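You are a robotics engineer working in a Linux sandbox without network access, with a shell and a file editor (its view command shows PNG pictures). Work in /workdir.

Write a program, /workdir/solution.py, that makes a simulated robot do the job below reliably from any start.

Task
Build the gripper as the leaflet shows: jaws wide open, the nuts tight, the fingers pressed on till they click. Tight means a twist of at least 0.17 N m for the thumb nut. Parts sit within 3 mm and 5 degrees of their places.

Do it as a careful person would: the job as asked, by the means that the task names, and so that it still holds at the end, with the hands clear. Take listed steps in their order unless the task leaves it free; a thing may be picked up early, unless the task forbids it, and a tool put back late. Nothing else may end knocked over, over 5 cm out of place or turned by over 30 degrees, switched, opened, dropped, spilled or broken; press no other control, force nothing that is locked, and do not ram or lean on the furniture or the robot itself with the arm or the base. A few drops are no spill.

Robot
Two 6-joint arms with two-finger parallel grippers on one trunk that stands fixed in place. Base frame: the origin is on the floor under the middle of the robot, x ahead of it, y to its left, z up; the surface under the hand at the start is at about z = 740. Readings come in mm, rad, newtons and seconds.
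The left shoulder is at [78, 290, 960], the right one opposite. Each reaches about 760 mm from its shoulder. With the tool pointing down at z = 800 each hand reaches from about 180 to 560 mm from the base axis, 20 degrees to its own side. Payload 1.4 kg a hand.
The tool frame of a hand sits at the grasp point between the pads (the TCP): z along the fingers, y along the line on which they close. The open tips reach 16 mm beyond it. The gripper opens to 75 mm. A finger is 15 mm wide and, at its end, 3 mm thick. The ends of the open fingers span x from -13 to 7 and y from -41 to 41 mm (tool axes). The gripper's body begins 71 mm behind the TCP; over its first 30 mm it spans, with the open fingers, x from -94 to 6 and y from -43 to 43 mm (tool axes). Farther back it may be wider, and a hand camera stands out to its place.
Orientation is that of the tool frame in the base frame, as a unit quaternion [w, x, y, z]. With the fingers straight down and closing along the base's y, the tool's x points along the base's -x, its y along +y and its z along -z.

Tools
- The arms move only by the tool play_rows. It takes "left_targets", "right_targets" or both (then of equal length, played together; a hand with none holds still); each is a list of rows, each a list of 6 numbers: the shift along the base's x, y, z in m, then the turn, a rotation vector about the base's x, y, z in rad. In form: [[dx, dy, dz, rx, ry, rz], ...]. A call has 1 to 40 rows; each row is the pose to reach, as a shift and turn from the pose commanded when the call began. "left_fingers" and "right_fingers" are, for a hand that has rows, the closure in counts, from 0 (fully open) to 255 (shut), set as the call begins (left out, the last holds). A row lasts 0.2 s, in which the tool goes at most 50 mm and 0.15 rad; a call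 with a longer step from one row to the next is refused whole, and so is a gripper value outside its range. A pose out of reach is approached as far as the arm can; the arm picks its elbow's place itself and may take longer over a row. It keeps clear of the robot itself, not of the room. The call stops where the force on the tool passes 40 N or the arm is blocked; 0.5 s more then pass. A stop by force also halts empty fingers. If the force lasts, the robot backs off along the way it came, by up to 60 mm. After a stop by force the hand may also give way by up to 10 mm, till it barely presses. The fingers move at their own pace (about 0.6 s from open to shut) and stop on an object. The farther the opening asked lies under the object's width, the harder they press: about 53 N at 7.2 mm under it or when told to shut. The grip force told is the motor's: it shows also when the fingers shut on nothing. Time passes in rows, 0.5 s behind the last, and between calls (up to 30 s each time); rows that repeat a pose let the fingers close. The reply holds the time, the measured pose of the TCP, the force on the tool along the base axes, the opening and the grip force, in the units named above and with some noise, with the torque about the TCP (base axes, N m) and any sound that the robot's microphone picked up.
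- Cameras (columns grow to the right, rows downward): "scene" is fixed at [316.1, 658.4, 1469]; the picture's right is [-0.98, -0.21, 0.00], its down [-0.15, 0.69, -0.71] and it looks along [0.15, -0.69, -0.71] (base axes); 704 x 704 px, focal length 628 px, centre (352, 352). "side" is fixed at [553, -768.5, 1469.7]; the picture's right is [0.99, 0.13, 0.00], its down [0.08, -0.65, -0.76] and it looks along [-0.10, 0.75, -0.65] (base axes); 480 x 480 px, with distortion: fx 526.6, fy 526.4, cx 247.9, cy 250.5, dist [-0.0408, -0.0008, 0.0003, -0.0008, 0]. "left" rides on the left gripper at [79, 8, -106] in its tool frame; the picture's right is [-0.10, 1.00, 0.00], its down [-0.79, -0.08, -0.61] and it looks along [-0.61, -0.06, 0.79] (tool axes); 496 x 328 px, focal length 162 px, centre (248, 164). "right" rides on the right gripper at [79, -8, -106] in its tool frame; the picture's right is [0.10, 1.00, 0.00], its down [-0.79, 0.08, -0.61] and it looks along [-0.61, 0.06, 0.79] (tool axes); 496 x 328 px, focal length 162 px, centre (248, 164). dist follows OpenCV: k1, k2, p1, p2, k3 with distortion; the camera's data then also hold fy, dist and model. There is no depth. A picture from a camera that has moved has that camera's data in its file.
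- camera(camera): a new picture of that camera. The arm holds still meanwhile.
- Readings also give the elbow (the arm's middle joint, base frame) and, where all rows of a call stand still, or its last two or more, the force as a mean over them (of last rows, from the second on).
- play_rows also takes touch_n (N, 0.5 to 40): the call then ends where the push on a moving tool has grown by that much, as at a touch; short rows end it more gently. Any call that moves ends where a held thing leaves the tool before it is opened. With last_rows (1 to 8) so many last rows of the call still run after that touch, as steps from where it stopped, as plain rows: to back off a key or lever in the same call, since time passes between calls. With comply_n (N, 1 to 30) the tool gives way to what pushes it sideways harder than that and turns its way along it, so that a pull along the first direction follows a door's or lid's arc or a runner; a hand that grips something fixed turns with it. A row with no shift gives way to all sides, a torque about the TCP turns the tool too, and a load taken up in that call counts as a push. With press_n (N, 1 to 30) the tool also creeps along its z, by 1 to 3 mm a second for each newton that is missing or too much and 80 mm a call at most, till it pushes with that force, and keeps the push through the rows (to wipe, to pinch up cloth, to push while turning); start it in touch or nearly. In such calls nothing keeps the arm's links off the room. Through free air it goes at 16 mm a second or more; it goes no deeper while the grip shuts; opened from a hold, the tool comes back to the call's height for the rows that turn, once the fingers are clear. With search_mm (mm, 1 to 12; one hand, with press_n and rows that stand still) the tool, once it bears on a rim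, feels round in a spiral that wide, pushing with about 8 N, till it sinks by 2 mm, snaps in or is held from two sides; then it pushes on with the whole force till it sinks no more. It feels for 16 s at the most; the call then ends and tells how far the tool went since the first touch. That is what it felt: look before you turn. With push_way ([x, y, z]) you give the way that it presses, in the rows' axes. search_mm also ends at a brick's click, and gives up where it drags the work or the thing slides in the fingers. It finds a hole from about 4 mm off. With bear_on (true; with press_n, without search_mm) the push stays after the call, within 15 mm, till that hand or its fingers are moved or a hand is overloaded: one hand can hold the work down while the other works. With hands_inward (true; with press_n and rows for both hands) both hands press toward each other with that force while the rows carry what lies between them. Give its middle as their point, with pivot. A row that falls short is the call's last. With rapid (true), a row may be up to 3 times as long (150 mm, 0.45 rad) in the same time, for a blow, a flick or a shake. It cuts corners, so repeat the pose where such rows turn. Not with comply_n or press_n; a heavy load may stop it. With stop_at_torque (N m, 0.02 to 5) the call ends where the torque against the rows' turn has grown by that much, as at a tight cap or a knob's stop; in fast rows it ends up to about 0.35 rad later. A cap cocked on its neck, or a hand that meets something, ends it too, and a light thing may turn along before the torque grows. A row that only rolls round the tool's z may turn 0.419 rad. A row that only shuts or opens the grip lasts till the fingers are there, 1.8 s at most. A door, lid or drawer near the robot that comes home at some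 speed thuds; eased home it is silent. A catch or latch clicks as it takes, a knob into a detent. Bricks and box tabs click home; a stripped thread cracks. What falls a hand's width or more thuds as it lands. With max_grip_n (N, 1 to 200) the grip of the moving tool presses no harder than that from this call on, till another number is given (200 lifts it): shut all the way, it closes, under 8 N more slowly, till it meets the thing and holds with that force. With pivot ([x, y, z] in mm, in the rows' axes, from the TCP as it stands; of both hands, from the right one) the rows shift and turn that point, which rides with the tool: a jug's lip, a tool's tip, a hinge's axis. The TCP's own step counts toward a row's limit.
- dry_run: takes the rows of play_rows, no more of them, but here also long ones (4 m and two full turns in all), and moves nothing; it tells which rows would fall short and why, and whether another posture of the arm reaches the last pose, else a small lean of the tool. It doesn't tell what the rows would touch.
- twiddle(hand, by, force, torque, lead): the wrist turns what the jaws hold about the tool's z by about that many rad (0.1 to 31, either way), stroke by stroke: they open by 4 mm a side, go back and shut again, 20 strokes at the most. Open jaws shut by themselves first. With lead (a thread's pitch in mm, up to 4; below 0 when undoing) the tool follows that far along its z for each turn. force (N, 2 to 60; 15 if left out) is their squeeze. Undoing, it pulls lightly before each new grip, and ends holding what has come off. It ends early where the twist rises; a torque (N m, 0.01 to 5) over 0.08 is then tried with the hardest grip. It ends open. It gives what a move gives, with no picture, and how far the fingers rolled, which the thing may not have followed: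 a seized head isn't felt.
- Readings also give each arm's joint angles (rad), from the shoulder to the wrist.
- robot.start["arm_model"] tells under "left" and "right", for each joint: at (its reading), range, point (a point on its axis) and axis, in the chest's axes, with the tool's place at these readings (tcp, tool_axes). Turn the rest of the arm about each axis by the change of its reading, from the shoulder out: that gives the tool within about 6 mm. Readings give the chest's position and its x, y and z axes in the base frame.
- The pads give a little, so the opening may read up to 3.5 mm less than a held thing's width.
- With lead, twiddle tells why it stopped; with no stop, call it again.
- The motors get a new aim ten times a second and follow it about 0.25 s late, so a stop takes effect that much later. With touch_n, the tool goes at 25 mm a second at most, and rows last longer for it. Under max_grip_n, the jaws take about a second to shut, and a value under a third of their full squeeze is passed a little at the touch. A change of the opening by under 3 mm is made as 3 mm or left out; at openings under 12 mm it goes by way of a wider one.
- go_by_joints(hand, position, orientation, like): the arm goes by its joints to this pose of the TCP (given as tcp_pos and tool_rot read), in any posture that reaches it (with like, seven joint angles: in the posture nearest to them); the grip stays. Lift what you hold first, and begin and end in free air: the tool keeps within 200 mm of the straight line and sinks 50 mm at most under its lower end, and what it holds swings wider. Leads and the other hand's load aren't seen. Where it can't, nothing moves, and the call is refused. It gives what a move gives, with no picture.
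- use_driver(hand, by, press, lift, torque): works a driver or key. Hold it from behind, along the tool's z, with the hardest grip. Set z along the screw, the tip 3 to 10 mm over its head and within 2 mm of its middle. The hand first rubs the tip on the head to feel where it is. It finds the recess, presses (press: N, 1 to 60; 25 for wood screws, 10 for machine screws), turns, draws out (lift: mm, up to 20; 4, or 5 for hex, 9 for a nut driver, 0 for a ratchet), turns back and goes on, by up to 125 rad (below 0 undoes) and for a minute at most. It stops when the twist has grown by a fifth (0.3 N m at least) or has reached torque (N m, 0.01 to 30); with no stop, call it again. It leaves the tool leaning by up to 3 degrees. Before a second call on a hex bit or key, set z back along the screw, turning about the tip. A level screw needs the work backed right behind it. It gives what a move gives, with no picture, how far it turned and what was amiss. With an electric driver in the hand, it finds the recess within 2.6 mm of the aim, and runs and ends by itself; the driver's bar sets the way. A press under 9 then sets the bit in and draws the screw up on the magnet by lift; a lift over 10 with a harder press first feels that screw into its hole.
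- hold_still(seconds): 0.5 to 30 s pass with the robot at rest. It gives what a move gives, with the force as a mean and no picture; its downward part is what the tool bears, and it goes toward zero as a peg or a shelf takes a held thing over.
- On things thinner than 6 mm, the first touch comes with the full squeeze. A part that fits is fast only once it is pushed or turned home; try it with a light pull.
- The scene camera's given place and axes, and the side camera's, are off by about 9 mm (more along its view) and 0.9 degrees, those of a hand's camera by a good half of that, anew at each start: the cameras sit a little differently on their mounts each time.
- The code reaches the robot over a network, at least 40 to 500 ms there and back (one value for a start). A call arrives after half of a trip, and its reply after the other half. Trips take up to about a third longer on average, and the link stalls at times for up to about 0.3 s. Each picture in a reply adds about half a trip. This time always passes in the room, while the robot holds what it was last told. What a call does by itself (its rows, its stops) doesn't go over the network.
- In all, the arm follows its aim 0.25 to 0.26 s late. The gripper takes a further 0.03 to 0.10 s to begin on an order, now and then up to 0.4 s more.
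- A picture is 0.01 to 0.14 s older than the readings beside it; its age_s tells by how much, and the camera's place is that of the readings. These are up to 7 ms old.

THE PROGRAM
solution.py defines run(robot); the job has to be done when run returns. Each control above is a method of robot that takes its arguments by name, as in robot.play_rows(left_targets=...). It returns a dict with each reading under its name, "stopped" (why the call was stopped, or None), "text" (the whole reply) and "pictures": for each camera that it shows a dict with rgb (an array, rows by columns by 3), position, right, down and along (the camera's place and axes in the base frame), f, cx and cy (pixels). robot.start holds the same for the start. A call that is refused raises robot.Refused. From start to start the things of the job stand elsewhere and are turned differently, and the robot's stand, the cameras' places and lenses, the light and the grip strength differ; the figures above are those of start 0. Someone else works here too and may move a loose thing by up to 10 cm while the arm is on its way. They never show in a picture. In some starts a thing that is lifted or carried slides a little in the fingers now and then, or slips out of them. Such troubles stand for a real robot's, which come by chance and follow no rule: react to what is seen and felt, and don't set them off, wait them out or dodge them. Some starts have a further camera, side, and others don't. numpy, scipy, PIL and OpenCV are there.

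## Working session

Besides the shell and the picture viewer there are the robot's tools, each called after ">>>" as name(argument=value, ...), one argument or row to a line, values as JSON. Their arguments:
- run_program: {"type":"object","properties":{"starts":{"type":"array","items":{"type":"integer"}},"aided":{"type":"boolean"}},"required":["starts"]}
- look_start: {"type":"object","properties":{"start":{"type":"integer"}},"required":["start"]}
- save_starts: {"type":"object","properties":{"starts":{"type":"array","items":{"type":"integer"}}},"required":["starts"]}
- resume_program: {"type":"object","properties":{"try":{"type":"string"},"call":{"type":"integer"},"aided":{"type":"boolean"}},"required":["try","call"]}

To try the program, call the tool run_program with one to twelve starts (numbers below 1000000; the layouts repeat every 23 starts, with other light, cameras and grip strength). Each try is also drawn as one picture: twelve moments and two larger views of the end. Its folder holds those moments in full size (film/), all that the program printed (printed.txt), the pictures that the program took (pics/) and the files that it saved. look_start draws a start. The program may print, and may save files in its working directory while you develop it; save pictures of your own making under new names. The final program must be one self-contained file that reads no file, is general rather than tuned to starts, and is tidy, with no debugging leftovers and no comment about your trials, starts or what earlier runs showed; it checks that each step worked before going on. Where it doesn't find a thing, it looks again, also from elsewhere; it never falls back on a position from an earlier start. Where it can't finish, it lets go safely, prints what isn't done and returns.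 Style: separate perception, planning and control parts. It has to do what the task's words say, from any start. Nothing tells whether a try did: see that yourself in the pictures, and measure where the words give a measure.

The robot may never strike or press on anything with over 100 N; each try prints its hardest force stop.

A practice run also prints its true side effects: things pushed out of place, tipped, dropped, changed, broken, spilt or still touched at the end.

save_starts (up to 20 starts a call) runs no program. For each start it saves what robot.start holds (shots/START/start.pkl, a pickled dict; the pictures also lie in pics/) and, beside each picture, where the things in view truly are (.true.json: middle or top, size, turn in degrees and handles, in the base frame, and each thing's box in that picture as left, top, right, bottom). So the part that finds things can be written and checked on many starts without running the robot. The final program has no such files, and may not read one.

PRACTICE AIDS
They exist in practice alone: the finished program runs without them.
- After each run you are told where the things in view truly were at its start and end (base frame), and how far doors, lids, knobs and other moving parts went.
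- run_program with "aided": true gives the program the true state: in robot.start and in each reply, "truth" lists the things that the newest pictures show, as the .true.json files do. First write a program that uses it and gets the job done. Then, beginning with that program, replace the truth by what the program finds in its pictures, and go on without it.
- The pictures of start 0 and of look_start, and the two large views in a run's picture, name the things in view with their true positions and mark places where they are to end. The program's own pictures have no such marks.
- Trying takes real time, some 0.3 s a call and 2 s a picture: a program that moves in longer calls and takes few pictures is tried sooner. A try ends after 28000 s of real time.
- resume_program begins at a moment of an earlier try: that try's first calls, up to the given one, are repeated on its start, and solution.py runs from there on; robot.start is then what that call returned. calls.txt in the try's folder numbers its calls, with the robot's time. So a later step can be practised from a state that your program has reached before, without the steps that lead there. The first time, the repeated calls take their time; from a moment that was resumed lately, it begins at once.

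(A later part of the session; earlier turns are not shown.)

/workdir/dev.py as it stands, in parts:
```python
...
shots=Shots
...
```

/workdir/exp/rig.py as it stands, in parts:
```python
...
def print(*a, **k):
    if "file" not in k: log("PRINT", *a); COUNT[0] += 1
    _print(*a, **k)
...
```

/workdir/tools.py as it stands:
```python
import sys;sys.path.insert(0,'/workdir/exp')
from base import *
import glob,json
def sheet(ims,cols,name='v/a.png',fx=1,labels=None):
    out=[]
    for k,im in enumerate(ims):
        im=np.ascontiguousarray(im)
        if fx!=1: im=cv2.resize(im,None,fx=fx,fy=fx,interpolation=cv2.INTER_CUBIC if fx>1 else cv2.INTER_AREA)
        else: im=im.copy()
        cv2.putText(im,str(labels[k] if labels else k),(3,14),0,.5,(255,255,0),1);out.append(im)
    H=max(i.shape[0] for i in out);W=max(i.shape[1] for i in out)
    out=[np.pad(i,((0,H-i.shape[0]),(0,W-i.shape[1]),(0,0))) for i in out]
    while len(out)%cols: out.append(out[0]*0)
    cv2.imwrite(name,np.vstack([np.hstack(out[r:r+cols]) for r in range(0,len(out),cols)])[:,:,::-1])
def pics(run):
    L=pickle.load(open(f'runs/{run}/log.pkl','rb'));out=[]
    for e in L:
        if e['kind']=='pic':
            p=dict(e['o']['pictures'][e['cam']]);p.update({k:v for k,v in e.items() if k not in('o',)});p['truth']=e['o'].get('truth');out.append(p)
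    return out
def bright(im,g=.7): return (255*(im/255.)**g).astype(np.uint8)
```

```bash
cd /workdir && cat src/75_fitting.py
```

```text
# ======================================================================================
# Control, part 3: fitting parts to the palm.
# ======================================================================================

# Heights over its seat at which a part rests if it is not in line, below which it has entered, and at which it is clear of everything.
ENTRY = {"wheel": (11.8, 8.3, 31), "pinion": (13.5, 10, 20), "rack": (12, 8.5, 30), "keeper": (15.6, 12, 25),
         "nut": (9.0, 8.1, 16), "finger": (14.9, 11.4, 20), "pad": (22.2, 20.6, 28)}
DITHER = [(0, 0, 0), (1.1, 0, 0), (-1.1, 0, 0), (0, 1.1, 0), (0, -1.1, 0), (1.9, 0, 0), (-1.9, 0, 0), (0, 1.9, 0), (0, -1.9, 0)]
PECKS = 10
HARDEST_PUSH, HAND_GIVE = 31.0, 0.2  # N, and mm per N by which the hand is higher than it reads
STROKE, THREAD_PITCH, THREAD_LENGTH, NUT_GAPE = 1.8, 1.0, 5.5, 31.0
NUT_TWIST, WRIST_FRICTION = 0.27, 0.065  # N m; the task asks for 0.17


class Fitter(Handler):
    def aim(self, place):
        """Look at the held part and its place. Gives the palm's pose and the place as it suits the parts around it."""
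        world, load = self.world, self.load
        picture = load.arm.picture()
        palm = self.see_palm(load.arm, picture)
        self.see_load(picture)
        keep("both", picture, load.arm, world.bodies() + [load.body()], seen=palm)
        kind = load.part.kind
        if kind == "rack":
            mate = (world.on_palm("rack") or world.on_palm("pinion"))[0]
            found = world.see_fitted(picture, palm, mate, [load.body()]).pose
            x = travel_of(found) if mate.kind == "rack" else 6.3 + wrap(2.7 - 15 * wrap(heading(found[:, 0]), 30 * DEG), TOOTH_PITCH)
            log("rack x", x)
            place = pose((min(x, RACK_STOP - 0.7) * np.sign(place[1, 3]), *place[1:3, 3]), place[:3, :3])
        elif kind in BEARERS:
            bearer, offset = BEARERS[kind]
            host = min(world.on_palm(bearer), key=lambda part: gap(part.pose @ offset, place))
            on_host = min((offset @ turn for turn in SYMMETRIES[kind]), key=lambda at: norm((host.pose @ at - place)[:3, :3]))
            world.see_racks(picture, palm, [load.body()])
            fit = world.see_fitted(picture, palm, host, [load.body()], search=False)
            place = (fit.pose if fit.good(0.3) else host.pose) @ on_host
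        return palm, place

    def height_over(self, seat):
        return (inverse(seat) @ self.load.body()[1])[2, 3]

    def pecks(self, place):
        """Come down on the place again and again, aiming anew after each miss. Yields the place and its seat when the held part may have entered."""
        load, arm = self.load, self.load.arm
        rim, entered, clear = ENTRY[load.part.kind]
        self.hover(arm, raised(load.tool_for(self.world.palm @ place), clear + 14))
        palm, place = self.aim(place)
        if load.has_slid:
            raise Trouble(f"the {load.part.kind} has slid in the jaws")
        radial = rot_z(heading(arm.tool()[:3, 3] - shoulder(arm.side)))
        dithers = itertools.cycle(np.array(DITHER) @ radial.T)
        drift, dither = -0.7 * radial[:, 0], next(dithers)
        for _ in range(PECKS):
            target = load.tool_for(raised(shifted(palm @ place, dither), rim))
            self.check(arm.land(shifted(target, -drift), clear - rim, beyond=arm.overtravel()), arm)
            drift += 0.5 * np.clip(displacement(target, arm.tool())[:3], -3, 3) * (1, 1, 0)
            log("peck", displacement(place, inverse(palm) @ load.body()[1]) * (1, 1, 1, 57, 57, 57), arm.force, drift @ radial)
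            if self.height_over(palm @ place) > rim - 6:
                palm, place = self.aim(place)
                log("seen", displacement(place, inverse(palm) @ load.body()[1]) * (1, 1, 1, 57, 57, 57))
            seat = palm @ place
            on_rim = self.to_rim(seat, rim) if self.height_over(seat) >= entered else 0
            centred = gap(shifted(seat, dither + on_rim), load.body()[1]) < 0.9
            if self.height_over(seat) < entered or centred and load.part.kind == "pad":
                yield place, seat
                on_rim = self.to_rim(seat, rim) if load.part.kind != "nut" else 0
            palm = shifted(palm, on_rim)
            if centred:
                dither = next(dithers)

    def to_rim(self, seat, rim):
        """On the rim the held part's height is known, and that tells the depth which the picture leaves in doubt. Gives the seat's shift."""
        arm, excess = self.load.arm, self.height_over(seat) - rim
        sight = seat[:3, 3] + UP * rim - apply(arm.tool(), arm.mount[:3, 3])
        return sight / sight[2] * (excess - np.clip(0.4 * excess, -0.7, 0.7)) * (-4 < excess < 6)

    def lower(self, seat, push):
        """Bring the held part straight down to its seat with a push of so many N. Tells how far above it ends."""
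        arm = self.load.arm
        path = arm.line(raised(arm.tool(), -np.clip(self.height_over(seat), 0, 12)), step=5)
        pushes = list(np.linspace(arm.pushing or 4, push, len(path) + 1)) + [push]
        self.check(arm.follow(path + path[-1:] * 2, pushes=pushes), arm)
        log("lowered", push, displacement(seat, self.load.body()[1]) * (1, 1, 1, 57, 57, 57), arm.force)
        return self.height_over(seat)

    def settle(self, place, seat):
        """With the held part at the mouth of its place: get it so far on that it stays. Tells whether that worked."""
        load, arm, kind = self.load, self.load.arm, self.load.part.kind
        if kind != "nut":
            deep = ENTRY[kind][0] - 7.5 if kind in BEARERS else 2.5
            return any(self.lower(seat, push) < deep for push in ((6,) if kind == "pad" else (6, 11)))
        start = arm.tool()
        self.check(self.turn(arm, load.body()[1][:3, 3], start, STROKE - arm.joints[5], 6), arm)
        seat = self.aim(place)[0] @ place
        log("first turn", displacement(seat, load.body()[1]) * (1, 1, 1, 57, 57, 57), arm.force, arm.torque)
        if gap(seat, load.body()[1]) < 3 and self.height_over(seat) < ENTRY[kind][1] - 0.3:
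            return True
        self.rise(arm)
        self.hover(arm, raised(start, 30))
        return False

    def insert(self, place):
        """Fit the held part at a place in the palm's frame."""
        load, arm, part = self.load, self.load.arm, self.load.part
        if part.kind == "nut":
            copies = np.array([place @ turn for turn in SYMMETRIES["nut"]])
            place = copies[np.nanargmin(np.abs(arm.solve(load.tool_for(self.world.palm @ copies))[:, 5] + STROKE - 0.3))]
        arm.clicks = 0
        for place, seat in self.pecks(place):
            if self.settle(place, seat):
                break
        else:
            arm.shunned.append(arm.tool())
            part.efforts += 1
            if part.kind in ("nut", "pad") and part.efforts % (1 if part.kind in self.world.strayed else 2) == 0:
                load.pose = load.pose @ flipped(part.kind)
            raise Trouble(f"the {part.kind} did not enter")
        part.pose, part.efforts = raised(place, THREAD_LENGTH * (part.kind == "nut")), 0
        self.world.fitted.append(part)
        if part.kind in BEARERS:
            self.press_home(seat)
        elif part.kind == "rack" and not self.world.open_places("rack"):
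            self.push_out()
        self.let_go()
        self.verify(arm, part)

    def press_home(self, seat):
        """Push the held finger down until it clicks, or the held pad until it sinks no more."""
        arm, part, heights = self.load.arm, self.load.part, [np.inf] * 2
        part.efforts += 1
        joints = arm.solve(raised(arm.tool(), -max(self.height_over(seat), 0)))
        for push in range(12, 50, 4):
            if arm.clicks or heights[-1] < 2 and heights[-3] - heights[-1] < 1 and part.kind == "pad" and arm.force[2] > 18:
                break
            if arm.force[2] > HARDEST_PUSH or gap(seat, self.load.body()[1]) > 9 or not arm.push(push, joints):
                break
            heights.append(self.height_over(seat) + HAND_GIVE * arm.force[2])
            log("press", push, displacement(seat, self.load.body()[1]) * (1, 1, 1, 57, 57, 57), arm.force, heights[-1], arm.clicks)
        part.fast = arm.clicks > 0 or min(heights) < 2.5 and (part.kind == "pad" or part.efforts > 2)
        if part.fast:
            self.push_out(seat)

    def plan_take(self, part, steepest):
        """How to shut the jaws on a part that is on the palm, or None."""
        now = self.world.palm @ part.pose
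        move = best_move(self.arms, self.terrain(part), Part(part.kind, now), Goals([now], steepest))
        return move and Move(move.cost, move.arm, Grip(inverse(now) @ move.start @ move.grip.tool, move.grip.width, 0), now)

    def press_again(self, part):
        move = self.plan_take(part, FITTING_TILT[part.kind])
        if move is None:
            raise Trouble(f"the {part.kind} on the palm cannot be gripped")
        self.take(part, move)
        bearer, offset = BEARERS[part.kind]
        part.pose = min((host.pose @ offset for host in self.world.on_palm(bearer)), key=lambda place: gap(place, part.pose))
        move.arm.clicks = 0
        self.lower(self.world.palm @ part.pose, 6)
        self.press_home(self.world.palm @ part.pose)
        self.let_go()
        self.verify(move.arm, part)

    def push_out(self, seat=None):
        """With the jaws on a rack or on what it bears: slide it to its stop. `seat` is where the held part was when last seen."""
        arm, world = self.load.arm, self.world
        rack = world.rack_of(self.load.part)
        outwards = world.palm[:3, 0] * np.sign(rack.pose[1, 3])
        arm.relax()
        travel = travel_of(rack.pose) + (0 if seat is None else outwards @ (self.load.body()[1] - seat)[:3, 3])
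        log("push out", travel)
        if travel < RACK_STOP - 1 or not world.open_places(self.load.part.kind):
            path = arm.line(shifted(arm.tool(), outwards * (RACK_STOP + 1.5 - travel)), step=1.5)
            self.check(arm.follow(path + path[-1:]), arm)
            for each in world.on_palm("rack"):
                world.slide_rack(each, RACK_STOP - 0.3)

    def widen(self):
        """Open the built gripper's jaws by sliding a rack, or what it bears, to its stop."""
        world = self.world
        moves = {part: move for part in world.fitted if part.fast and world.rack_of(part) and (move := self.plan_take(part, FITTING_TILT["wheel"]))}
        if not moves:
            raise Trouble("no grip reaches the racks")
        handle = min(moves, key=lambda part: moves[part].cost + 2 * travel_of(world.rack_of(part).pose) + 2 * (part.kind == "pad"))
        self.take(handle, moves[handle])
        self.push_out()
        self.let_go()
        self.verify(moves[handle].arm, handle)

    def inspect(self, arm, picture, part):
        """The fit of a part on the palm. The picture also tells how far out the racks are."""
        world, palm = self.world, self.see_palm(arm, picture)
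        world.see_racks(picture, palm)
        keep("verify", picture, arm, world.bodies(), seen=palm)
        return world.see_fitted(picture, palm, part, slack=3)

    def verify(self, arm, part):
        """With the hand above a part that was fitted: see that it sits at its place, if need be from another side too."""
        def amiss(fit):
            return fit.share > 0.3 and (fit.likeness < 0.3 or not fit.good(0.45 if part.kind == "nut" else 0.6, 0))

        arm.set_jaws(WIDEST)
        fit = self.inspect(arm, arm.picture(), part)
        if amiss(fit):
            picture = self.view(arm, apply(self.world.palm @ part.pose, part.shape.middle), 170, 0, -math.copysign(1.2, arm.joints[5]))
            fit = self.inspect(arm, picture, part) if picture else fit
        if amiss(fit) and (fit.likeness < 0.3 or part.kind not in ("nut", *BEARERS)):
            self.world.lose(part, (self.world.palm @ part.pose)[:3, 3])
            raise Trouble(f"the {part.kind} is not at its place")
        if part.kind == "pad" and part.efforts < 4 and fit.pose[2, 3] - part.pose[2, 3] > 2.2:
            part.pose, part.fast = fit.pose, False

    def turn(self, arm, centre, start, angle, push, **options):
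        """Turn the tool from `start` clockwise about the vertical through `centre`."""
        shares = np.linspace(0, 1, 2 + int(abs(angle) / (0.25 if options.get("rapid") else 0.135)))[1:]
        path = arm.reachable([pose(centre, rot_z(-angle * share)) @ pose(-centre) @ start for share in shares])
        return arm.follow(path + path[-1:], pushes=[push] * (len(path) + 1), **options)

    def over_nut(self, arm, nut, roll):
        """The tool pose at which the tips of the jaws hold a nut by the upper part of its rim."""
        return tool_at(arm.side, (self.world.palm @ nut.pose)[:3, 3] + UP * (JAW_TIP[2] + 7), 0, roll) @ pose((1, 0, 0))

    def leave_nut(self, arm):
        if arm.pushing > 9:
            arm.push(4)
        arm.follow([arm.resting()] * 2, NUT_GAPE, max_grip_n=200)
        arm.get_in_step()

    def regrip(self, arm, nut, roll, squeeze, push):
        """Open the jaws around a nut, roll back, shut them and press down. Gives the tool's pose."""
        start, centre = self.over_nut(arm, nut, roll), (self.world.palm @ nut.pose)[:3, 3]
        angle = wrap(heading(self.over_nut(arm, nut, 0)[:, 0]) - heading(arm.tool()[:, 0])) - roll
        if arm.opening < NUT_GAPE - 4:
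            self.leave_nut(arm)
        if abs(angle) > 0.1:
            self.check(self.turn(arm, centre, self.over_nut(arm, nut, roll + angle), -angle, 0, rapid=True), arm)
        log("back", displacement(start, arm.tool()) * (1, 1, 1, 57, 57, 57))
        self.check(arm.follow([arm.solve(start)] * 8, 0, [0] * 4 + [push / 2] + [push] * 3, max_grip_n=squeeze), arm)
        missed_before, nut.missed = nut.missed, abs(arm.opening + PAD_GIVE - 2 * nut.shape.high[0]) > 3
        if nut.missed:
            if missed_before:
                self.world.lose(nut, centre)
            raise Trouble("the jaws did not shut on the nut")
        return start

    def tighten(self, arm, nut, push):
        """Turn a nut on in small steps. Tells whether it then resisted with the twist that is wanted."""
        start, centre, twists = self.regrip(arm, nut, -1.0, 200, push), (self.world.palm @ nut.pose)[:3, 3], [0.0] * 8
        for angle in np.arange(0.08, 2.0, 0.08):
            self.check(self.turn(arm, centre, pose(centre, rot_z(0.08 - angle)) @ pose(-centre) @ start, 0.08, push), arm)
            twists.append(arm.torque[2] - WRIST_FRICTION)
            now, before = np.mean(twists[-2:]), np.mean(twists[-8:-4])
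            # A twist that is high but rises no more means that the palm turns along.
            if now > NUT_TWIST or before > 0.12 and np.mean(twists[-4:]) < before + 0.01:
                break
        log("twists", np.array(twists[8:]), displacement(start, arm.tool())[:3], arm.force)
        return now > NUT_TWIST

    def screw(self, nut):
        """Run a nut down its stud, a few strokes between two looks, and tighten it when it meets the keeper."""
        world, seat = self.world, PLACES["nut"][0][2, 3]
        arm = min(self.arms, key=lambda arm: norm((world.palm @ nut.pose)[:2, 3] - shoulder(arm.side)[:2]))
        self.hover(arm, raised(self.over_nut(arm, nut, -STROKE), 25), WIDEST)
        fit = self.inspect(arm, arm.picture(), nut)
        if fit.share > 0.3 and fit.likeness < 0.3 or nut.efforts > 17 and fit.good(0.6) and fit.pose[2, 3] > seat + 2.5:
            world.lose(nut, (world.palm @ nut.pose)[:3, 3])
            raise Trouble("the nut is not on its thread")
        self.check(arm.land(self.over_nut(arm, nut, -STROKE), clear=12, opening=NUT_GAPE), arm)
        for _ in range(6):
            nut.efforts += 1
            start = self.regrip(arm, nut, -STROKE, 25, 7)
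            free = self.turn(arm, (world.palm @ nut.pose)[:3, 3], start, 2 * STROKE, 7, stop_at_torque=0.15)
            log("stroke", nut.pose[2, 3], displacement(start, arm.tool())[:3], arm.force, arm.torque, arm.opening)
            nut.pose[2, 3] = max(seat, nut.pose[2, 3] - THREAD_PITCH * STROKE / math.pi)
            if not free:
                nut.trials += 1
                nut.fast = self.tighten(arm, nut, min(9 + 3 * nut.trials, 21))
                break
        self.leave_nut(arm)
        self.rise(arm)
        if nut.fast:
            nut.pose[2, 3] = seat
            self.verify(arm, nut)
```

```bash
cd /workdir && cat src/80_job.py src/30_parts.py
```

```text
# ======================================================================================
# The job: find the kit, bring the palm within reach, and follow the leaflet.
# ======================================================================================

WIDE_OPEN = RACK_STOP - 1.8
PATIENCE = {"palm": 20, "wheel": 40, "pinion": 20, "rack": 30, "keeper": 30, "nut": 60, "finger": 36, "pad": 30, "jaws": 8}


class Builder(Fitter):
    def __init__(self, robot):
        super().__init__(robot)
        self.palm_known = self.palm_placed = False
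        self.patience, self.vain_searches, self.in_hand_last = dict(PATIENCE), 0, None

    def get_ready(self):
        for arm in self.arms:
            self.park(arm)
            arm.mount = fit_mount(arm)

    def pictures(self, near=None, palm_too=False):
        """Ever more pictures of the table: of a likely place, by the scene camera, of the palm, and of all the rest."""
        if near is not None:
            yield from self.views_of(np.r_[near[:2], TABLE_Z + 10], 200)
        yield self.scene()
        if palm_too:
            yield from self.views_of(self.world.palm[:3, 3] + DECK * UP, 170)
        yield from self.sweep(near)

    def locate_palm(self):
        """Search for the palm, and calibrate both arms and the scene camera on it."""
        world = self.world
        for picture in self.pictures():
            fit = find_palm(picture, world.assembly())
            log("find palm", fit.agreement, fit.samples, fit.pose[:3, 3])
            keep("findpalm", picture, None, [(PALM, fit.pose)])
            if fit.good(0.5, 60):
                world.calibration.move_palm(fit.pose)
                if self.calibrate_all():
                    return
        raise Trouble("the palm is not found")

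    def calibrate_all(self):
        world = self.world
        arms = sorted(self.arms, key=lambda arm: norm(world.palm[:3, 3] - shoulder(arm.side)))
        self.palm_known = any([self.calibrate(arm, CALIBRATION_VIEWS) > 2 for arm in arms])
        if self.palm_known:
            picture = self.scene()
            fit = find_palm(picture, world.assembly(), near=world.palm)
            log("scene palm", fit.agreement, fit.samples, displacement(fit.pose, world.palm) * (1, 1, 1, 57, 57, 57))
            if fit.good(0.5, 60) and gap(fit.pose, world.palm) < 60:
                self.scene_correction = world.palm @ inverse(fit.pose) @ self.scene_correction
        return self.palm_known

    def look_for(self, kinds, near=None, perched_too=True):
        """Look over the table until all the parts of these kinds are known."""
        world = self.world
        for picture in self.pictures(near, perched_too):
            if picture.arm and picture.usable(picture.project(world.palm[:3, 3]), 60) and norm((picture.camera - world.palm)[:3, 3]) < 260:
                world.see_palm(picture.arm, picture)
            world.see_loose(picture)
            for kind in kinds:
                if perched_too and picture.arm and world.known(kind) < COUNTS[kind]:
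                    world.see_perched(picture, kind)
            keep("look", picture, picture.arm, world.bodies())
            if all(world.known(kind) >= COUNTS[kind] for kind in kinds):
                break
        else:
            self.vain_searches += 1
        log("inventory", {kind: sum(part.kind == kind for part in world.loose) for kind in COUNTS}, self.vain_searches)

    def carry(self, part, move):
        log("==", part.kind, move.arm.name, move.cost, "tilt", [round(math.degrees(math.acos(-0.99999 * (at @ move.grip.tool)[2, 2]))) for at in (move.start, move.goal)], move.grip.width, move.start[:3, 3], move.goal[:3, 3])
        self.in_hand_last = part
        self.take(part, move)
        self.rise(move.arm)

    def plan_aside(self, part, reserved=()):
        places = resting_places(self.world.terrain(part, reserved), part.kind, {0, part.rest()[0]})
        return best_move(self.arms, self.terrain(part), part, Goals(places.reshape(-1, 4, 4))) if len(places) else None

    def move_aside(self, part, reserved=()):
        """Bring a part to a free spot."""
        move = self.plan_aside(part, reserved)
        if move is None:
            return self.free(part)
        self.carry(part, move)
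        self.put_down(move.goal)

    def free(self, part):
        """For a part that no grip suits: drag it, or else take away a neighbour."""
        plan = plan_drag(self.arms, self.terrain(part), part)
        if plan:
            log("== drag", part.kind, plan.arm.name, part.middle(), plan.shift)
            self.in_hand_last = part
            return self.drag(part, plan)
        neighbours = [other for other in self.world.loose if other is not part and gap(other.pose, part.pose) < 120]
        for other in sorted(neighbours, key=lambda other: gap(other.pose, part.pose)):
            move = self.plan_aside(other, [(PALM, pose(part.middle() * (1, 1, 0) + UP * TABLE_Z))])
            if move:
                self.carry(other, move)
                return self.put_down(move.goal)
        self.world.forget(part)
        raise Trouble(f"the {part.kind} cannot be reached")

    def place_palm(self):
        """One step towards having the palm where a hand can work straight down on all of it."""
        world = self.world
        if not self.palm_known:
            self.locate_palm()
            self.look_for(COUNTS, perched_too=False)
        palm = Part("palm", world.palm)
        for site, in_the_way in itertools.islice(sites(world), 200):
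            if gap(site, palm.pose) < 1 or not world.open_places("pinion"):
                self.palm_placed = True
                return
            terrain = Terrain([body for body in world.bodies(palm) if all(body[1] is not part.pose for part in in_the_way)])
            move = best_move(self.arms, terrain, palm, Goals([site, site @ HALF_TURN]))
            if move and in_the_way:
                return self.move_aside(in_the_way[0], [(PALM, site)])
            if move:
                self.carry(palm, move)
                self.put_down(move.goal)
                self.calibrate_all()
                return
        raise Trouble("the palm cannot be brought within reach")

    def advance(self, kind):
        """Bring one part of a kind to its place, or a move nearer to that."""
        world = self.world
        for part in world.loose:
            if part.perched:
                return self.move_aside(part)
        for part in world.fitted:
            if not part.fast:
                return self.screw(part) if part.kind == "nut" else self.press_again(part)
        if not any(part.kind == kind for part in world.loose):
            return self.look_for([kind])
        parts = sorted((part for part in world.loose if part.kind == kind),
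                       key=lambda part: (part.missed, part is not self.in_hand_last, reach_to(part.middle())))
        palm = world.palm
        for part in parts:
            move, final = plan_move(self.arms, self.terrain(part), part, [palm @ place for place in world.open_places(kind)])
            if move:
                self.carry(part, move)
                return self.insert(inverse(palm) @ move.goal) if final else self.put_down(move.goal)
        self.free(parts[0])

    def set_aside(self):
        """Leave the held part on a free spot of the table, upright if the grip allows."""
        load, kind, terrain = self.load, self.load.part.kind, self.terrain()
        places = resting_places(terrain, kind, range(1 if kind == "keeper" else len(RESTS[kind]))).reshape(-1, 4, 4)
        costs = Goals(places, costs=5 * (1 - places[:, 2, 2])).leaving_costs(load.arm, terrain, kind, [load.grip()])
        if np.isfinite(costs.min()):
            return self.put_down(places[costs.argmin()])
        # No resting pose suits the way it hangs: it is let go just over the table, and looked for anew.
        spot = min(places[:, :3, 3], key=lambda spot: norm(spot[:2] - (440, 300 * load.arm.side)))
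        tool = tool_at(load.arm.side, spot)
        tool = raised(tool, TABLE_Z - apply(tool, np.r_[load.points(), JAW_POINTS])[:, 2].min())
        self.hover(load.arm, raised(tool, 35))
        self.check(load.arm.land(tool, beyond=0.7 * load.arm.overtravel()), load.arm)
        self.let_go()
        self.world.lose(load.part, spot)

    def recover(self):
        """After a trouble: get the hands empty and clear."""
        world, load = self.world, self.load
        if load and (load.slipped_out() or load.part in world.fitted):
            self.load, load.arm.weight = None, 0
            if load.part not in world.fitted:
                world.lose(load.part, load.body()[1][:3, 3])
        for arm in self.arms:
            if arm.tool()[0, 3] > 200:
                arm.relax()
                if not self.load:
                    arm.set_jaws(arm.opening + 9, max_grip_n=200)
                if arm.tool()[2, 3] < TABLE_Z + 120:
                    self.rise(arm)
        if self.load:
            self.set_aside()
        if world.missing.pop("palm", None) is not None or self.palm_misses > 1:
            self.palm_known, self.palm_placed, self.palm_misses = False, False, 0

    def to_do(self):
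        """The steps of the leaflet that are not done yet, in their order."""
        fitted = self.world.fitted
        steps = ["palm"] * (not self.palm_placed)
        steps += [kind for kind, count in COUNTS.items() if sum(part.kind == kind and part.fast for part in fitted) < count]
        if "rack" not in steps and any(part.kind == "rack" and travel_of(part.pose) < WIDE_OPEN for part in fitted):
            steps.insert(0, "jaws")
        return steps

    def work(self):
        upset = False
        while self.to_do() and self.patience[self.to_do()[0]] and self.vain_searches < 5:
            step = self.to_do()[0]
            checkpoint(self)
            self.patience[step] -= 1
            try:
                if upset:
                    self.recover()
                elif self.world.missing and self.palm_known:
                    kind, place = self.world.missing.popitem()
                    self.look_for([kind], place)
                elif step == "palm":
                    self.place_palm()
                elif step == "jaws":
                    self.widen()
                else:
                    self.advance(step)
                upset = False
            except Replan:
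                log("REPLAN")
                upset = self.load is not None
            except (Trouble, self.robot.Refused, ValueError, IndexError) as trouble:
                log("TROUBLE", traceback.format_exc()[-700:] if isinstance(trouble, (ValueError, IndexError)) else "")
                print(f"Trouble with the {step}: {trouble}")
                upset = True
        self.finish()

    def finish(self):
        for _ in range(3):
            try:
                self.recover()
                break
            except (Trouble, Replan, self.robot.Refused) as trouble:
                print(f"Trouble while letting go: {trouble}")
        for arm in self.arms:
            self.park(arm)
        print("Not done: " + ", ".join(self.to_do()) if self.to_do() else "The gripper is built.")


def run(robot):
    builder = Builder(robot)
    builder.get_ready()
    builder.work()
# ======================================================================================
# The kit and the hand. A part's frame lies in the middle of its underside as assembled.
# ======================================================================================

DECK = 12.0
STUDS = [(-27.0, -46.25), (27.0, -46.25), (27.0, 46.25), (-27.0, 46.25)]
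HALF_TURN = pose(rotation=rot_z(math.pi))
TOOTH_PITCH = 2.5 * math.pi
LEAFLET_WIDTH = 420.0


def make_palm():
    shape = Shape("dark", 2.0).box(-88, 88, -62, 62, 0, DECK, material="plate")
    shape.cylinder(0, 0, 4, DECK, DECK + 13.5, "steel")
    for frame in (np.eye(4), HALF_TURN):
        shape.box(24, 80, -12, 12, DECK, DECK + 4, frame=frame)
        shape.box(65.8, 72, 16.25, 35.75, DECK, DECK + 7.1, frame=frame)
        shape.box(46, 54, 38.1, 60, DECK, DECK + 12, frame=frame)
        shape.box(-54, -46, 38.1, 60, DECK, DECK + 12, frame=frame)
    for x, y in STUDS:
        shape.cylinder(x, y, 5, DECK, DECK + 12, "steel").cylinder(x, y, 3, DECK + 12, 39.7, "steel")
    return shape.finish()


def make_pinion():
    shape = Shape("yellow").cylinder(0, 0, 12, 0, 12).hole(0, 0, 4.1, 12)
    tooth = [(11.7, -2.1), (15, -1.9), (17.5, -0.6), (17.5, 0.6), (15, 1.9), (11.7, 2.1)]
    for i in range(12):
        shape.prism(tooth, 0, 12, pose(rotation=rot_z(i * 30 * DEG)))
    return shape.finish()


def make_rack():
    shape = Shape("orange", 2.0).box(-56, 56, -12, 6.5, 0, 12)
    shape.box(-55, -37, -4.8, 4.8, 12, 20).box(-51.8, -40.2, -4.8, 4.8, 20, 34.8)
    for x in -34.2 + TOOTH_PITCH * np.arange(12):
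        shape.prism([(x - 3.3, 6.5), (x + 3.3, 6.5), (x + 0.8, 12), (x - 0.8, 12)], 0, 12)
    return shape.finish()


def make_finger():
    shape = Shape("teal").box(-10, 10, -21, -4.1, 0, 19).box(-5.8, 5.8, 4, 20, 38.2, 61)
    upright = pose(rotation=np.array([[0, 0, 1], [1, 0, 0], [0, 1, 0]]))
    return shape.prism([(-4.1, 0), (21, 0), (21, 38.2), (2.9, 38.2), (-4.1, 19)], -10, 10, upright).finish()


def make_jaw(side):
    """One finger of the robot's hand; its gripping face is the plane y = 0."""
    shape = Shape("gripper", 2.5)
    levels = [(15.6, -3.5, 2.7), (4, -14.8, 5), (-8.8, -23, 6.85), (-49.4, -50.7, 23.65), (-62.4, -60, 23.8)]
    rings = [[(6, 0, z), (6, side * thick, z), (back, side * thick, z), (back, 0, z)] for z, back, thick in levels]
    for lower, upper in zip(rings, rings[1:]):
        shape.loft(lower, upper)
    return shape.finish()


def make_leaflet():
    """The board leans back from its lower edge, which runs along y."""
    shape = Shape("steel", 500)
    for x in range(0, 150, 10):
        shape.box(x, 260, -LEAFLET_WIDTH / 2, LEAFLET_WIDTH / 2, 0, 1.75 * x + 10)
    return shape.finish()


PALM, LEAFLET = make_palm(), make_leaflet()
PALM_SURROUND = Shape("steel", 50).box(-96, 96, -70, 70, 0, 30).finish()
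STAND = Shape("steel", 3).box(-42, -34, -46, 46, 0, 9).box(34, 42, -46, 46, 0, 9).box(-34, 34, -5, 5, 0, 4).finish()
SHAPES = {
    "palm": PALM,
    "wheel": Shape("green", 1.2).cylinder(0, 0, 10, 0.6, 11.3).hole(0, 0, 5.2, 11.3).finish(),
    "pinion": make_pinion(),
    "rack": make_rack(),
    "keeper": Shape("purple", 2.0).box(-54, 54, -15.5, 15.5, 0, 6).hole(27, 0, 3.1, 6).hole(-27, 0, 3.1, 6).finish(),
    "nut": Shape("brass", 1.2).cylinder(0, 0, 12, 4.5, 13.9).cylinder(0, 0, 6.8, 0, 4.5).hole(0, 0, 3.1, 13.9).hole(0, 0, 3.3, 0).finish(),
    "finger": make_finger(),
    "pad": Shape("dark").box(-10, 10, -12, 12, 0, 27.5).finish(),
}
STAND_HEIGHT, STAND_OFFSET = 9.0, 30.5


def rest(kind, rotation, lift=0.0):
    """The pose of a part that lies on the table with its middle over the origin."""
    corners = SHAPES[kind].corners @ rotation.T
    middle = rotation @ SHAPES[kind].middle
    return pose((-middle[0], -middle[1], TABLE_Z + lift - min(0, corners[:, 2].min())), rotation)


UPRIGHT, ON_FRONT, ON_BACK = np.eye(3), rot_x(-math.pi / 2), rot_x(math.pi / 2)
ON_LEFT, ON_RIGHT, UPSIDE_DOWN = rot_y(-math.pi / 2), rot_y(math.pi / 2), rot_x(math.pi)
FULL, HALF = 2 * math.pi, math.pi

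# The ways in which each part can lie, upright first, each with the turn about the vertical after which it looks the same (0: round).
RESTS = {
    "palm": [(rest("palm", UPRIGHT), HALF)],
    "wheel": [(rest("wheel", UPRIGHT), 0), (rest("wheel", ON_BACK), HALF)],
    "pinion": [(rest("pinion", UPRIGHT), 30 * DEG)],
    "rack": [(rest("rack", way), FULL) for way in (UPRIGHT, ON_BACK, ON_FRONT)],
    "keeper": [(rest("keeper", UPRIGHT), HALF), (rest("keeper", UPRIGHT, STAND_HEIGHT), HALF)],
    "nut": [(rest("nut", UPRIGHT), 0), (rest("nut", UPSIDE_DOWN), 0), (rest("nut", ON_BACK), FULL)],
    "finger": [(rest("finger", way), FULL) for way in (UPRIGHT, ON_LEFT, ON_RIGHT, ON_FRONT)],
    "pad": [(rest("pad", way), HALF) for way in (UPRIGHT, ON_LEFT, ON_BACK, UPSIDE_DOWN)],
}
# The rests in which the kit is laid out, where that is not upright on the table.
USUAL_RESTS = {"keeper": (1,), "finger": (1, 2)}

# The leaflet's steps in their order, and the places of the parts: in the palm's frame, or in that of the part that bears them.
COUNTS = {"wheel": 4, "pinion": 1, "rack": 2, "keeper": 2, "nut": 4, "finger": 2, "pad": 2}
RACK_STOP = 9.8
RACK_PLACE = pose((RACK_STOP - 1.3, 24.5, DECK), HALF_TURN[:3, :3])
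PLACES = {
    "wheel": [pose((x, y, DECK)) for x, y in STUDS],
    "pinion": [pose((0, 0, DECK), rot_z(2 * DEG))],
    "rack": [RACK_PLACE, HALF_TURN @ RACK_PLACE],
    "keeper": [pose((0, y, 24.7)) for _, y in STUDS[::2]],
    "nut": [pose((x, y, 30.7)) for x, y in STUDS],
}
BEARERS = {"finger": ("rack", pose((-46, 12.5, 20))), "pad": ("finger", pose((0, 12, 38.2)))}


def turns(count):
    return [pose(rotation=rot_z(2 * math.pi * i / count)) for i in range(count)]


def flipped(kind):
    """The pose, in a part's frame, of the same part turned upside down."""
    return pose((0, 0, SHAPES[kind].high[2]), UPSIDE_DOWN)


# The turns in a part's own frame after which it is the same part.
SYMMETRIES = {kind: turns(count) for kind, count in dict(palm=2, wheel=24, pinion=12, rack=1, keeper=2, nut=24, finger=1, pad=2).items()}

JAWS = {side: make_jaw(side) for side in (1, -1)}
SLIDES = {side: Shape("gripper", 2.5).box(-30, 6, *sorted((23.8 * side, -34.8 * side)), -69.7, -63.1).finish() for side in (1, -1)}
HAND_BODY = Shape("steel").box(-94, -2, -60, 60, -125, -72).finish()


def hand_bodies(side, opening, tool=np.eye(4)):
    """The parts of a hand that its own camera sees; `side` is 1 for the left hand and -1 for the right."""
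    jaws = [(JAWS[s], tool @ pose((0, s * opening / 2, 0))) for s in (1, -1)]
    return jaws + [(SLIDES[side], tool @ pose((0, side * opening / 2, 0))), (HAND_BODY, tool)]
```

```bash
cd /workdir && sed -n 268,298p src/50_world.py; sed -n 118,169p src/20_shape.py; cat dev.py lg.sh show.py ed.py | head -120; ls runs | tail -14
```

```text
        fit.share, fit.likeness = look_at(picture, part.shape, fit.pose, others)
        fit.pose = inverse(palm) @ fit.pose
        log("fitted", part.kind, fit.agreement, fit.samples, fit.share, fit.likeness, untwist(inverse(part.pose) @ fit.pose) * (1, 1, 1, 57, 57, 57))
        return fit

    def rack_of(self, part):
        """The rack with which a fitted part slides, or None."""
        side = part.pose[1, 3] if part.kind == "rack" else part.pose[0, 3] * (part.kind in BEARERS)
        return next((rack for rack in self.on_palm("rack") if rack.pose[1, 3] * side > 0), None)

    def slide_rack(self, rack, travel):
        offset = np.array([np.sign(rack.pose[1, 3]) * travel - rack.pose[0, 3], 0, 0])
        for part in self.fitted:
            if self.rack_of(part) is rack:
                part.pose = shifted(part.pose, offset)

    def see_racks(self, picture, palm, others=()):
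        """Find how far out the racks are. Where the keepers hide much of one, the other tells, for the pinion couples them."""
        seen = {}
        for rack in self.on_palm("rack"):
            group = [part for part in self.fitted if self.rack_of(part) is rack and part.fast and part.kind != "pad"]
            around = [(PALM, palm)] + [(part.shape, palm @ part.pose) for part in self.fitted if part not in group] + list(others)
            bodies = [(part.shape, np.eye(4) if part is rack else BEARERS["finger"][1]) for part in group]
            fit = fit_pose(picture, bodies, palm @ rack.pose, spread((3, 0.4, 0.2), (0.3, 0.2, 0.3)), around, search=14, reaches=(4, 3, 2), tries=3)
            travel = travel_of(inverse(palm) @ fit.pose)
            log("rack", fit.agreement, fit.samples, travel)
            if fit.good(0.5, 30) and travel < RACK_STOP + 1.5:
                seen[rack] = fit.agreement, travel
        for rack, (agreement, travel) in seen.items():
            self.slide_rack(rack, travel)
        if seen and self.on_palm("keeper"):
        rows, first = np.arange(len(rays)), depths.argmin(1)
        return depths[rows, first], self.materials[first], normals[rows, first]


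def cast_rays(bodies, eye, rays, shrink=0.0):
    """Ray-cast a list of (shape, pose): depth, material, normal and index of the body hit (-1 for none)."""
    depth, material = np.full(len(rays), np.inf), np.zeros(len(rays), int)
    normal, owner = np.zeros((len(rays), 3)), np.full(len(rays), -1)
    units = rays / norm(rays, axis=1)[:, None]
    for index, (shape, frame) in enumerate(bodies):
        centre = apply(frame, shape.middle) - eye
        near = np.flatnonzero(centre @ centre - np.maximum(units @ centre, 0) ** 2 < shape.radius ** 2)
        if not len(near):
            continue
        hit, kind, facing = shape.cast(apply(inverse(frame), eye), rays[near] @ frame[:3, :3], shrink)
        closer = hit < depth[near]
        rows = near[closer]
        depth[rows], material[rows], owner[rows] = hit[closer], kind[closer], index
        normal[rows] = facing[closer] @ frame[:3, :3].T
    return depth, material, normal, owner


def grown(mask, pixels):
    return cv2.dilate(mask, cv2.getStructuringElement(cv2.MORPH_ELLIPSE, (2 * pixels + 1,) * 2))


class Terrain:
    """A map of the heights of some bodies over the table, one cell a millimetre."""

    ORIGIN, SIZE = np.array([0.0, -800.0]), (1000, 1600)

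    def __init__(self, bodies):
        heights = np.zeros(self.SIZE, np.uint16)
        for corners in sorted((apply(frame, corners) for shape, frame in bodies for corners, _ in shape.solids), key=lambda c: c[:, 2].max()):
            cells = np.rint(16 * (corners[:, :2] - self.ORIGIN)[:, ::-1]).astype(np.int32)
            cv2.fillConvexPoly(heights, cv2.convexHull(cells), int(max(2 * (corners[:, 2].max() - TABLE_Z), 0)), cv2.LINE_8, 4)
        self._grown = {0: heights}

    def room(self, places):
        """The distance from each place on the table to the nearest body."""
        cells = np.rint(places - self.ORIGIN).astype(int)
        return cv2.distanceTransform(np.uint8(self._grown[0] == 0), cv2.DIST_L2, 5)[cells[:, 0], cells[:, 1]]

    def clearance(self, tools, points, margin):
        """For each tool pose: the least height of the points over what lies within `margin` of them."""
        if margin not in self._grown:
            self._grown[margin] = grown(self._grown[0], margin)
        places = (tools[:, :3].astype(np.float32) @ np.c_[points, np.ones(len(points))].T.astype(np.float32))
        x, y = (np.clip(places[:, i] - self.ORIGIN[i] + 0.5, 0, self.SIZE[i] - 1).astype(int) for i in (0, 1))
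        return (places[:, 2] - TABLE_Z - 0.5 * self._grown[margin][x, y]).min(1)


import glob,pickle,json,sys
def source(upto='99',skip=()):
    return ''.join(open(f).read() for f in sorted(glob.glob('/workdir/src/[0-9]*.py')) if f.split('/')[-1][:2]<=upto and f.split('/')[-1][:2] not in skip)
for _f in sorted(glob.glob('/workdir/src/[0-9]*.py')): exec(compile(open(_f).read(),_f,'exec'))
np.set_printoptions(precision=2,suppress=True,linewidth=200)
def log(*a): print(*a)
import tools
from tools import sheet,bright,pics
def given(p): return pose(p['position'],np.array([p['right'],p['down'],p['along']]).T)
def draw(pic,bodies,others=(),fx=4,box=None,pad=12,creases=True,gamma=.7):
    o=Outline(pic,bodies,others,creases)
    if box is None:
        px=np.concatenate([pic.project(apply(f,s.corners)) for s,f in bodies])
        H,W=pic.free.shape
        x0,y0=np.clip(px.min(0)-pad,0,[W-20,H-20]).astype(int);x1,y1=np.clip(px.max(0)+pad,[x0+20,y0+20],[W,H]).astype(int)
    else: x0,y0,x1,y1=box
    if fx>50: fx=fx/max(x1-x0,y1-y0)
    im=cv2.resize(bright(pic.rgb[y0:y1,x0:x1],gamma),None,fx=fx,fy=fx,interpolation=cv2.INTER_CUBIC)
    for p,c in zip(o.pixels,o.contour):
        u=((p-[x0,y0]+.5)*fx-.5)*16
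        cv2.circle(im,(int(u[0]),int(u[1])),18,(255,255,255) if c else (0,0,255),-1,cv2.LINE_AA,4)
    return im
def keep(*a,**k): pass
def checkpoint(*a): pass
def rundir(run): return sorted(glob.glob(f'/workdir/runs/{run}*'))[-1] if not run.startswith('/') else run
class Shots:
    def __init__(s,run): s.S=pickle.load(open(rundir(run)+'/log.pkl','rb'))['shots']
    def __len__(s): return len(s.S)
    def __getitem__(s,i):
        d=dict(s.S[i]);d['rgb']=cv2.imdecode(d['png'],1);p=Picture(d,d['camera'])
        if d['hand']: p.hand=hand_bodies(*d['hand'])
        d['pic']=p;d['B']=[(SH_[k],f) for k,f in d['bodies']];return d
shots=Shots
def calls(run): return pickle.load(open(rundir(run)+'/log.pkl','rb'))['log']
SH_=dict(SHAPES,stand=STAND)
class _Robot:
    class Refused(Exception): pass
class _Loader(pickle.Unpickler):
    def persistent_load(s,p): return _Robot if p[0]=='robot' else SH_[p[1]] if p[0]=='shape' else globals()[p[1]]
def state(run,n): return _Loader(open(f'{rundir(run)}/states/{n}.pkl','rb')).load()
def listing(w):
    print('palm',w.palm[:3,3],round(heading(w.palm[:,0])/DEG),'stand',None if w.stand is None else (w.stand[:3,3],round(heading(w.stand[:,0])/DEG)))
    for p in w.loose: print(' ',p.kind,p.middle(),p.rest()[0],round(heading(p.pose[:,0])/DEG),'missed'*int(p.missed),'perched'*int(p.perched))
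#!/bin/bash
# lg.sh run from to [exclude regex]
awk -v a=$2 -v b=$3 '$1>=a && $1<=b' $(ls -d runs/$1*|tail -1)/full.txt | grep -vE "^ *[0-9]+ (${4:-hover|palm|back|fitted rack}) " | sed -E 's/np\.float(64|32)//g; s/ +/ /g; s/\[ /[/g; s/ \]/]/g' | cut -c1-${W:-140}
# show.py run idx... [z=zoom] [c=cols] [raw] [box=x0,y0,x1,y1]
from dev import *
o=dict(a.split('=') for a in sys.argv[2:] if '=' in a);S=shots(sys.argv[1]);ims=[];I=[int(a) for a in sys.argv[2:] if a.lstrip('-').isdigit()]
for i in I:
    s=S[i];p=s['pic'];H,W=p.free.shape;box=eval(o.get('box',f'0,0,{W},{H}'));z=float(o.get('z',1.5))
    ims.append(draw(p,s['B'],fx=z,box=box,creases=False) if 'raw' not in sys.argv else cv2.resize(bright(p.rgb[box[1]:box[3],box[0]:box[2]]),None,fx=z,fy=z,interpolation=cv2.INTER_CUBIC))
sheet(ims,min(len(I),int(o.get('c',2))),labels=[f"{i} {S.S[i]['tag']} {S.S[i]['time']:.0f}" for i in I])
def sub(f,a,b,n=1):
    s=open('/workdir/src/'+f).read(); assert s.count(a)>=1,(f,a)
    assert n!=1 or s.count(a)==1,(f,a,s.count(a))
    open('/workdir/src/'+f,'w').write(s.replace(a,b))
def cut(f,start,end,new=''):
    s=open('/workdir/src/'+f).read(); i=s.index(start); j=s.index(end,i) if end else len(s); open('/workdir/src/'+f,'w').write(s[:i]+new+s[j:]); return s[i:j]
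021_start60
021_start67
022_start72
022_start76
022_start79
022_start80
022_start83
022_start84
022_start85
022_start86
022_start87
022_start88
022_start89
022_start91
```

```bash
cd /workdir && grep -nE "pad|TROUB|Troub" runs/022_start85/full.txt | sed -E 's/np\.float(64|32)//g; s/ +/ /g; s/\[ /[/g; s/ \]/]/g' | cut -c1-150 | head -50; python3 -c "
from dev import *
S=shots('022_start85')
print([(i,s['tag'],round(s['time'])) for i,s in enumerate(S.S) if s['time']>1750][:40])"; cat t62.py | head -30
```

```text
42: 64 found pad 0 [550.6 366.7 753.8] 0
43: 64 found pad 0 [463.1 386.6 753.8] 0
45: 64 inventory {'wheel': 4, 'pinion': 1, 'rack': 2, 'keeper': 2, 'nut': 4, 'finger': 2, 'pad': 2} 0
152: 300 TROUBLE 
153: 300 PRINT Trouble with the wheel: the hand did not get where it was sent
601:1537 TROUBLE 
602:1537 PRINT Trouble with the finger: stopped in row 13 (left hand): the force on the tool passed its limit at 40 N (the readings are from after the
614:1562 TROUBLE 
615:1562 PRINT Trouble with the finger: the finger slipped out
620:1571 inventory {'wheel': 0, 'pinion': 0, 'rack': 0, 'keeper': 0, 'nut': 0, 'finger': 2, 'pad': 2} 0
713:1742 -- checkpoint 663 ['pad'] cpu 116
714:1742 == pad left 0.06 tilt [0, 0] 20 [457.5 391.9 740.] [332.3 56.7 810.2]
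717:1748 part pad 0.69 129 0.0 [0.7 2.6 -0. 0. -0. -0.2]
720:1752 TROUBLE 
721:1752 PRINT Trouble with the pad: the jaws did not shut on the pad as they should
722:1752 -- checkpoint 667 ['pad'] cpu 117
723:1757 -- checkpoint 670 ['pad'] cpu 117
724:1757 == pad left 0.18 tilt [0, 0] 24 [458.2 394.5 740.] [332.3 56.7 810.2]
727:1762 part pad 0.73 126 0.0 [1.6 1.6 0.1 0. 0. -0.6]
730:1767 TROUBLE 
731:1767 PRINT Trouble with the pad: the jaws did not shut on the pad as they should
732:1767 -- checkpoint 674 ['pad'] cpu 117
733:1771 -- checkpoint 677 ['pad'] cpu 117
734:1771 == pad left 0.66 tilt [5, 5] 24 [459.9 396.1 740.] [332.3 56.7 810.2]
737:1780 part pad 0.67 126 0.0 [-5.1 7.1 0.6 0.1 0.3 -0.9]
740:1785 TROUBLE 
741:1785 PRINT Trouble with the pad: the jaws did not shut on the pad as they should
742:1785 -- checkpoint 681 ['pad'] cpu 117
743:1789 -- checkpoint 684 ['pad'] cpu 118
744:1789 == pad left 6.06 tilt [0, 0] 20 [454.8 403.2 740.] [332.3 56.7 810.2]
747:1795 part pad 0.71 129 0.0 [0.3 -1.9 0.1 -0.3 0. -1.1]
750:1800 TROUBLE 
751:1800 PRINT Trouble with the pad: the jaws did not shut on the pad as they should
752:1800 -- checkpoint 688 ['pad'] cpu 118
753:1804 -- checkpoint 691 ['pad'] cpu 118
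754:1804 == pad left 6.17 tilt [0, 0] 24 [455.1 401.4 740.] [332.3 56.7 810.2]
757:1810 part pad 0.74 126 0.0 [2.7 1.2 0.8 -0.1 -0.2 -1.3]
761:1818 TROUBLE 
762:1818 PRINT Trouble with the pad: the jaws did not shut on the pad as they should
763:1818 -- checkpoint 696 ['pad'] cpu 118
764:1822 -- checkpoint 699 ['pad'] cpu 118
765:1822 == pad left 7.22 tilt [10, 10] 24 [457.7 402.6 740.] [332.3 56.7 810.2]
768:1830 part pad 0.75 125 0.0 [-5.3 2.4 -1.2 -0. 0.3 -2.5]
771:1836 TROUBLE 
772:1836 PRINT Trouble with the pad: the jaws did not shut on the pad as they should
773:1836 -- checkpoint 703 ['pad'] cpu 119
774:1840 -- checkpoint 706 ['pad'] cpu 119
775:1840 == pad left 1.41 tilt [20, 20] 20 [452.4 405. 740.] [395. 170. 740.]
778:1847 part pad 0.71 130 0.0 [-9.2 4.6 4.4 -0. -0. 0.6]
782:1855 TROUBLE 
[(111, 'part', 1762), (112, 'part', 1780), (113, 'part', 1795), (114, 'part', 1810), (115, 'part', 1830), (116, 'part', 1847), (117, 'part', 1864), (118, 'part', 1880), (119, 'part', 1899)]
from dev import *
k=704/480
for i,far,near,top in ((19,(145,165),(114,346),(43,65)),(9,(141,226),(110,389),(42,114)),(0,(146,200),(64,332),(70,101))):
    d=pickle.load(open(f'shots/{i}/start.pkl','rb'))['pictures']['scene'];p=Picture(d,camera_pose(d))
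    a,b=p.on_plane(np.array([far,near])*k,740);u=(a-b)/norm(a-b);r=p.rays(np.array(top)*k);e=p.camera[:3,3]
    t=e+r*((a-e)@u)/(r@u);print(a,b,norm(a-b),t-a)
    print([ (p.rgb[int(v*k),int(u*k)]*p.balance).round(2) for u,v in (np.array(near)*.7+np.array(far)*.3+(-5,0),np.array(near)*.7+np.array(far)*.3+(5,0))])
```

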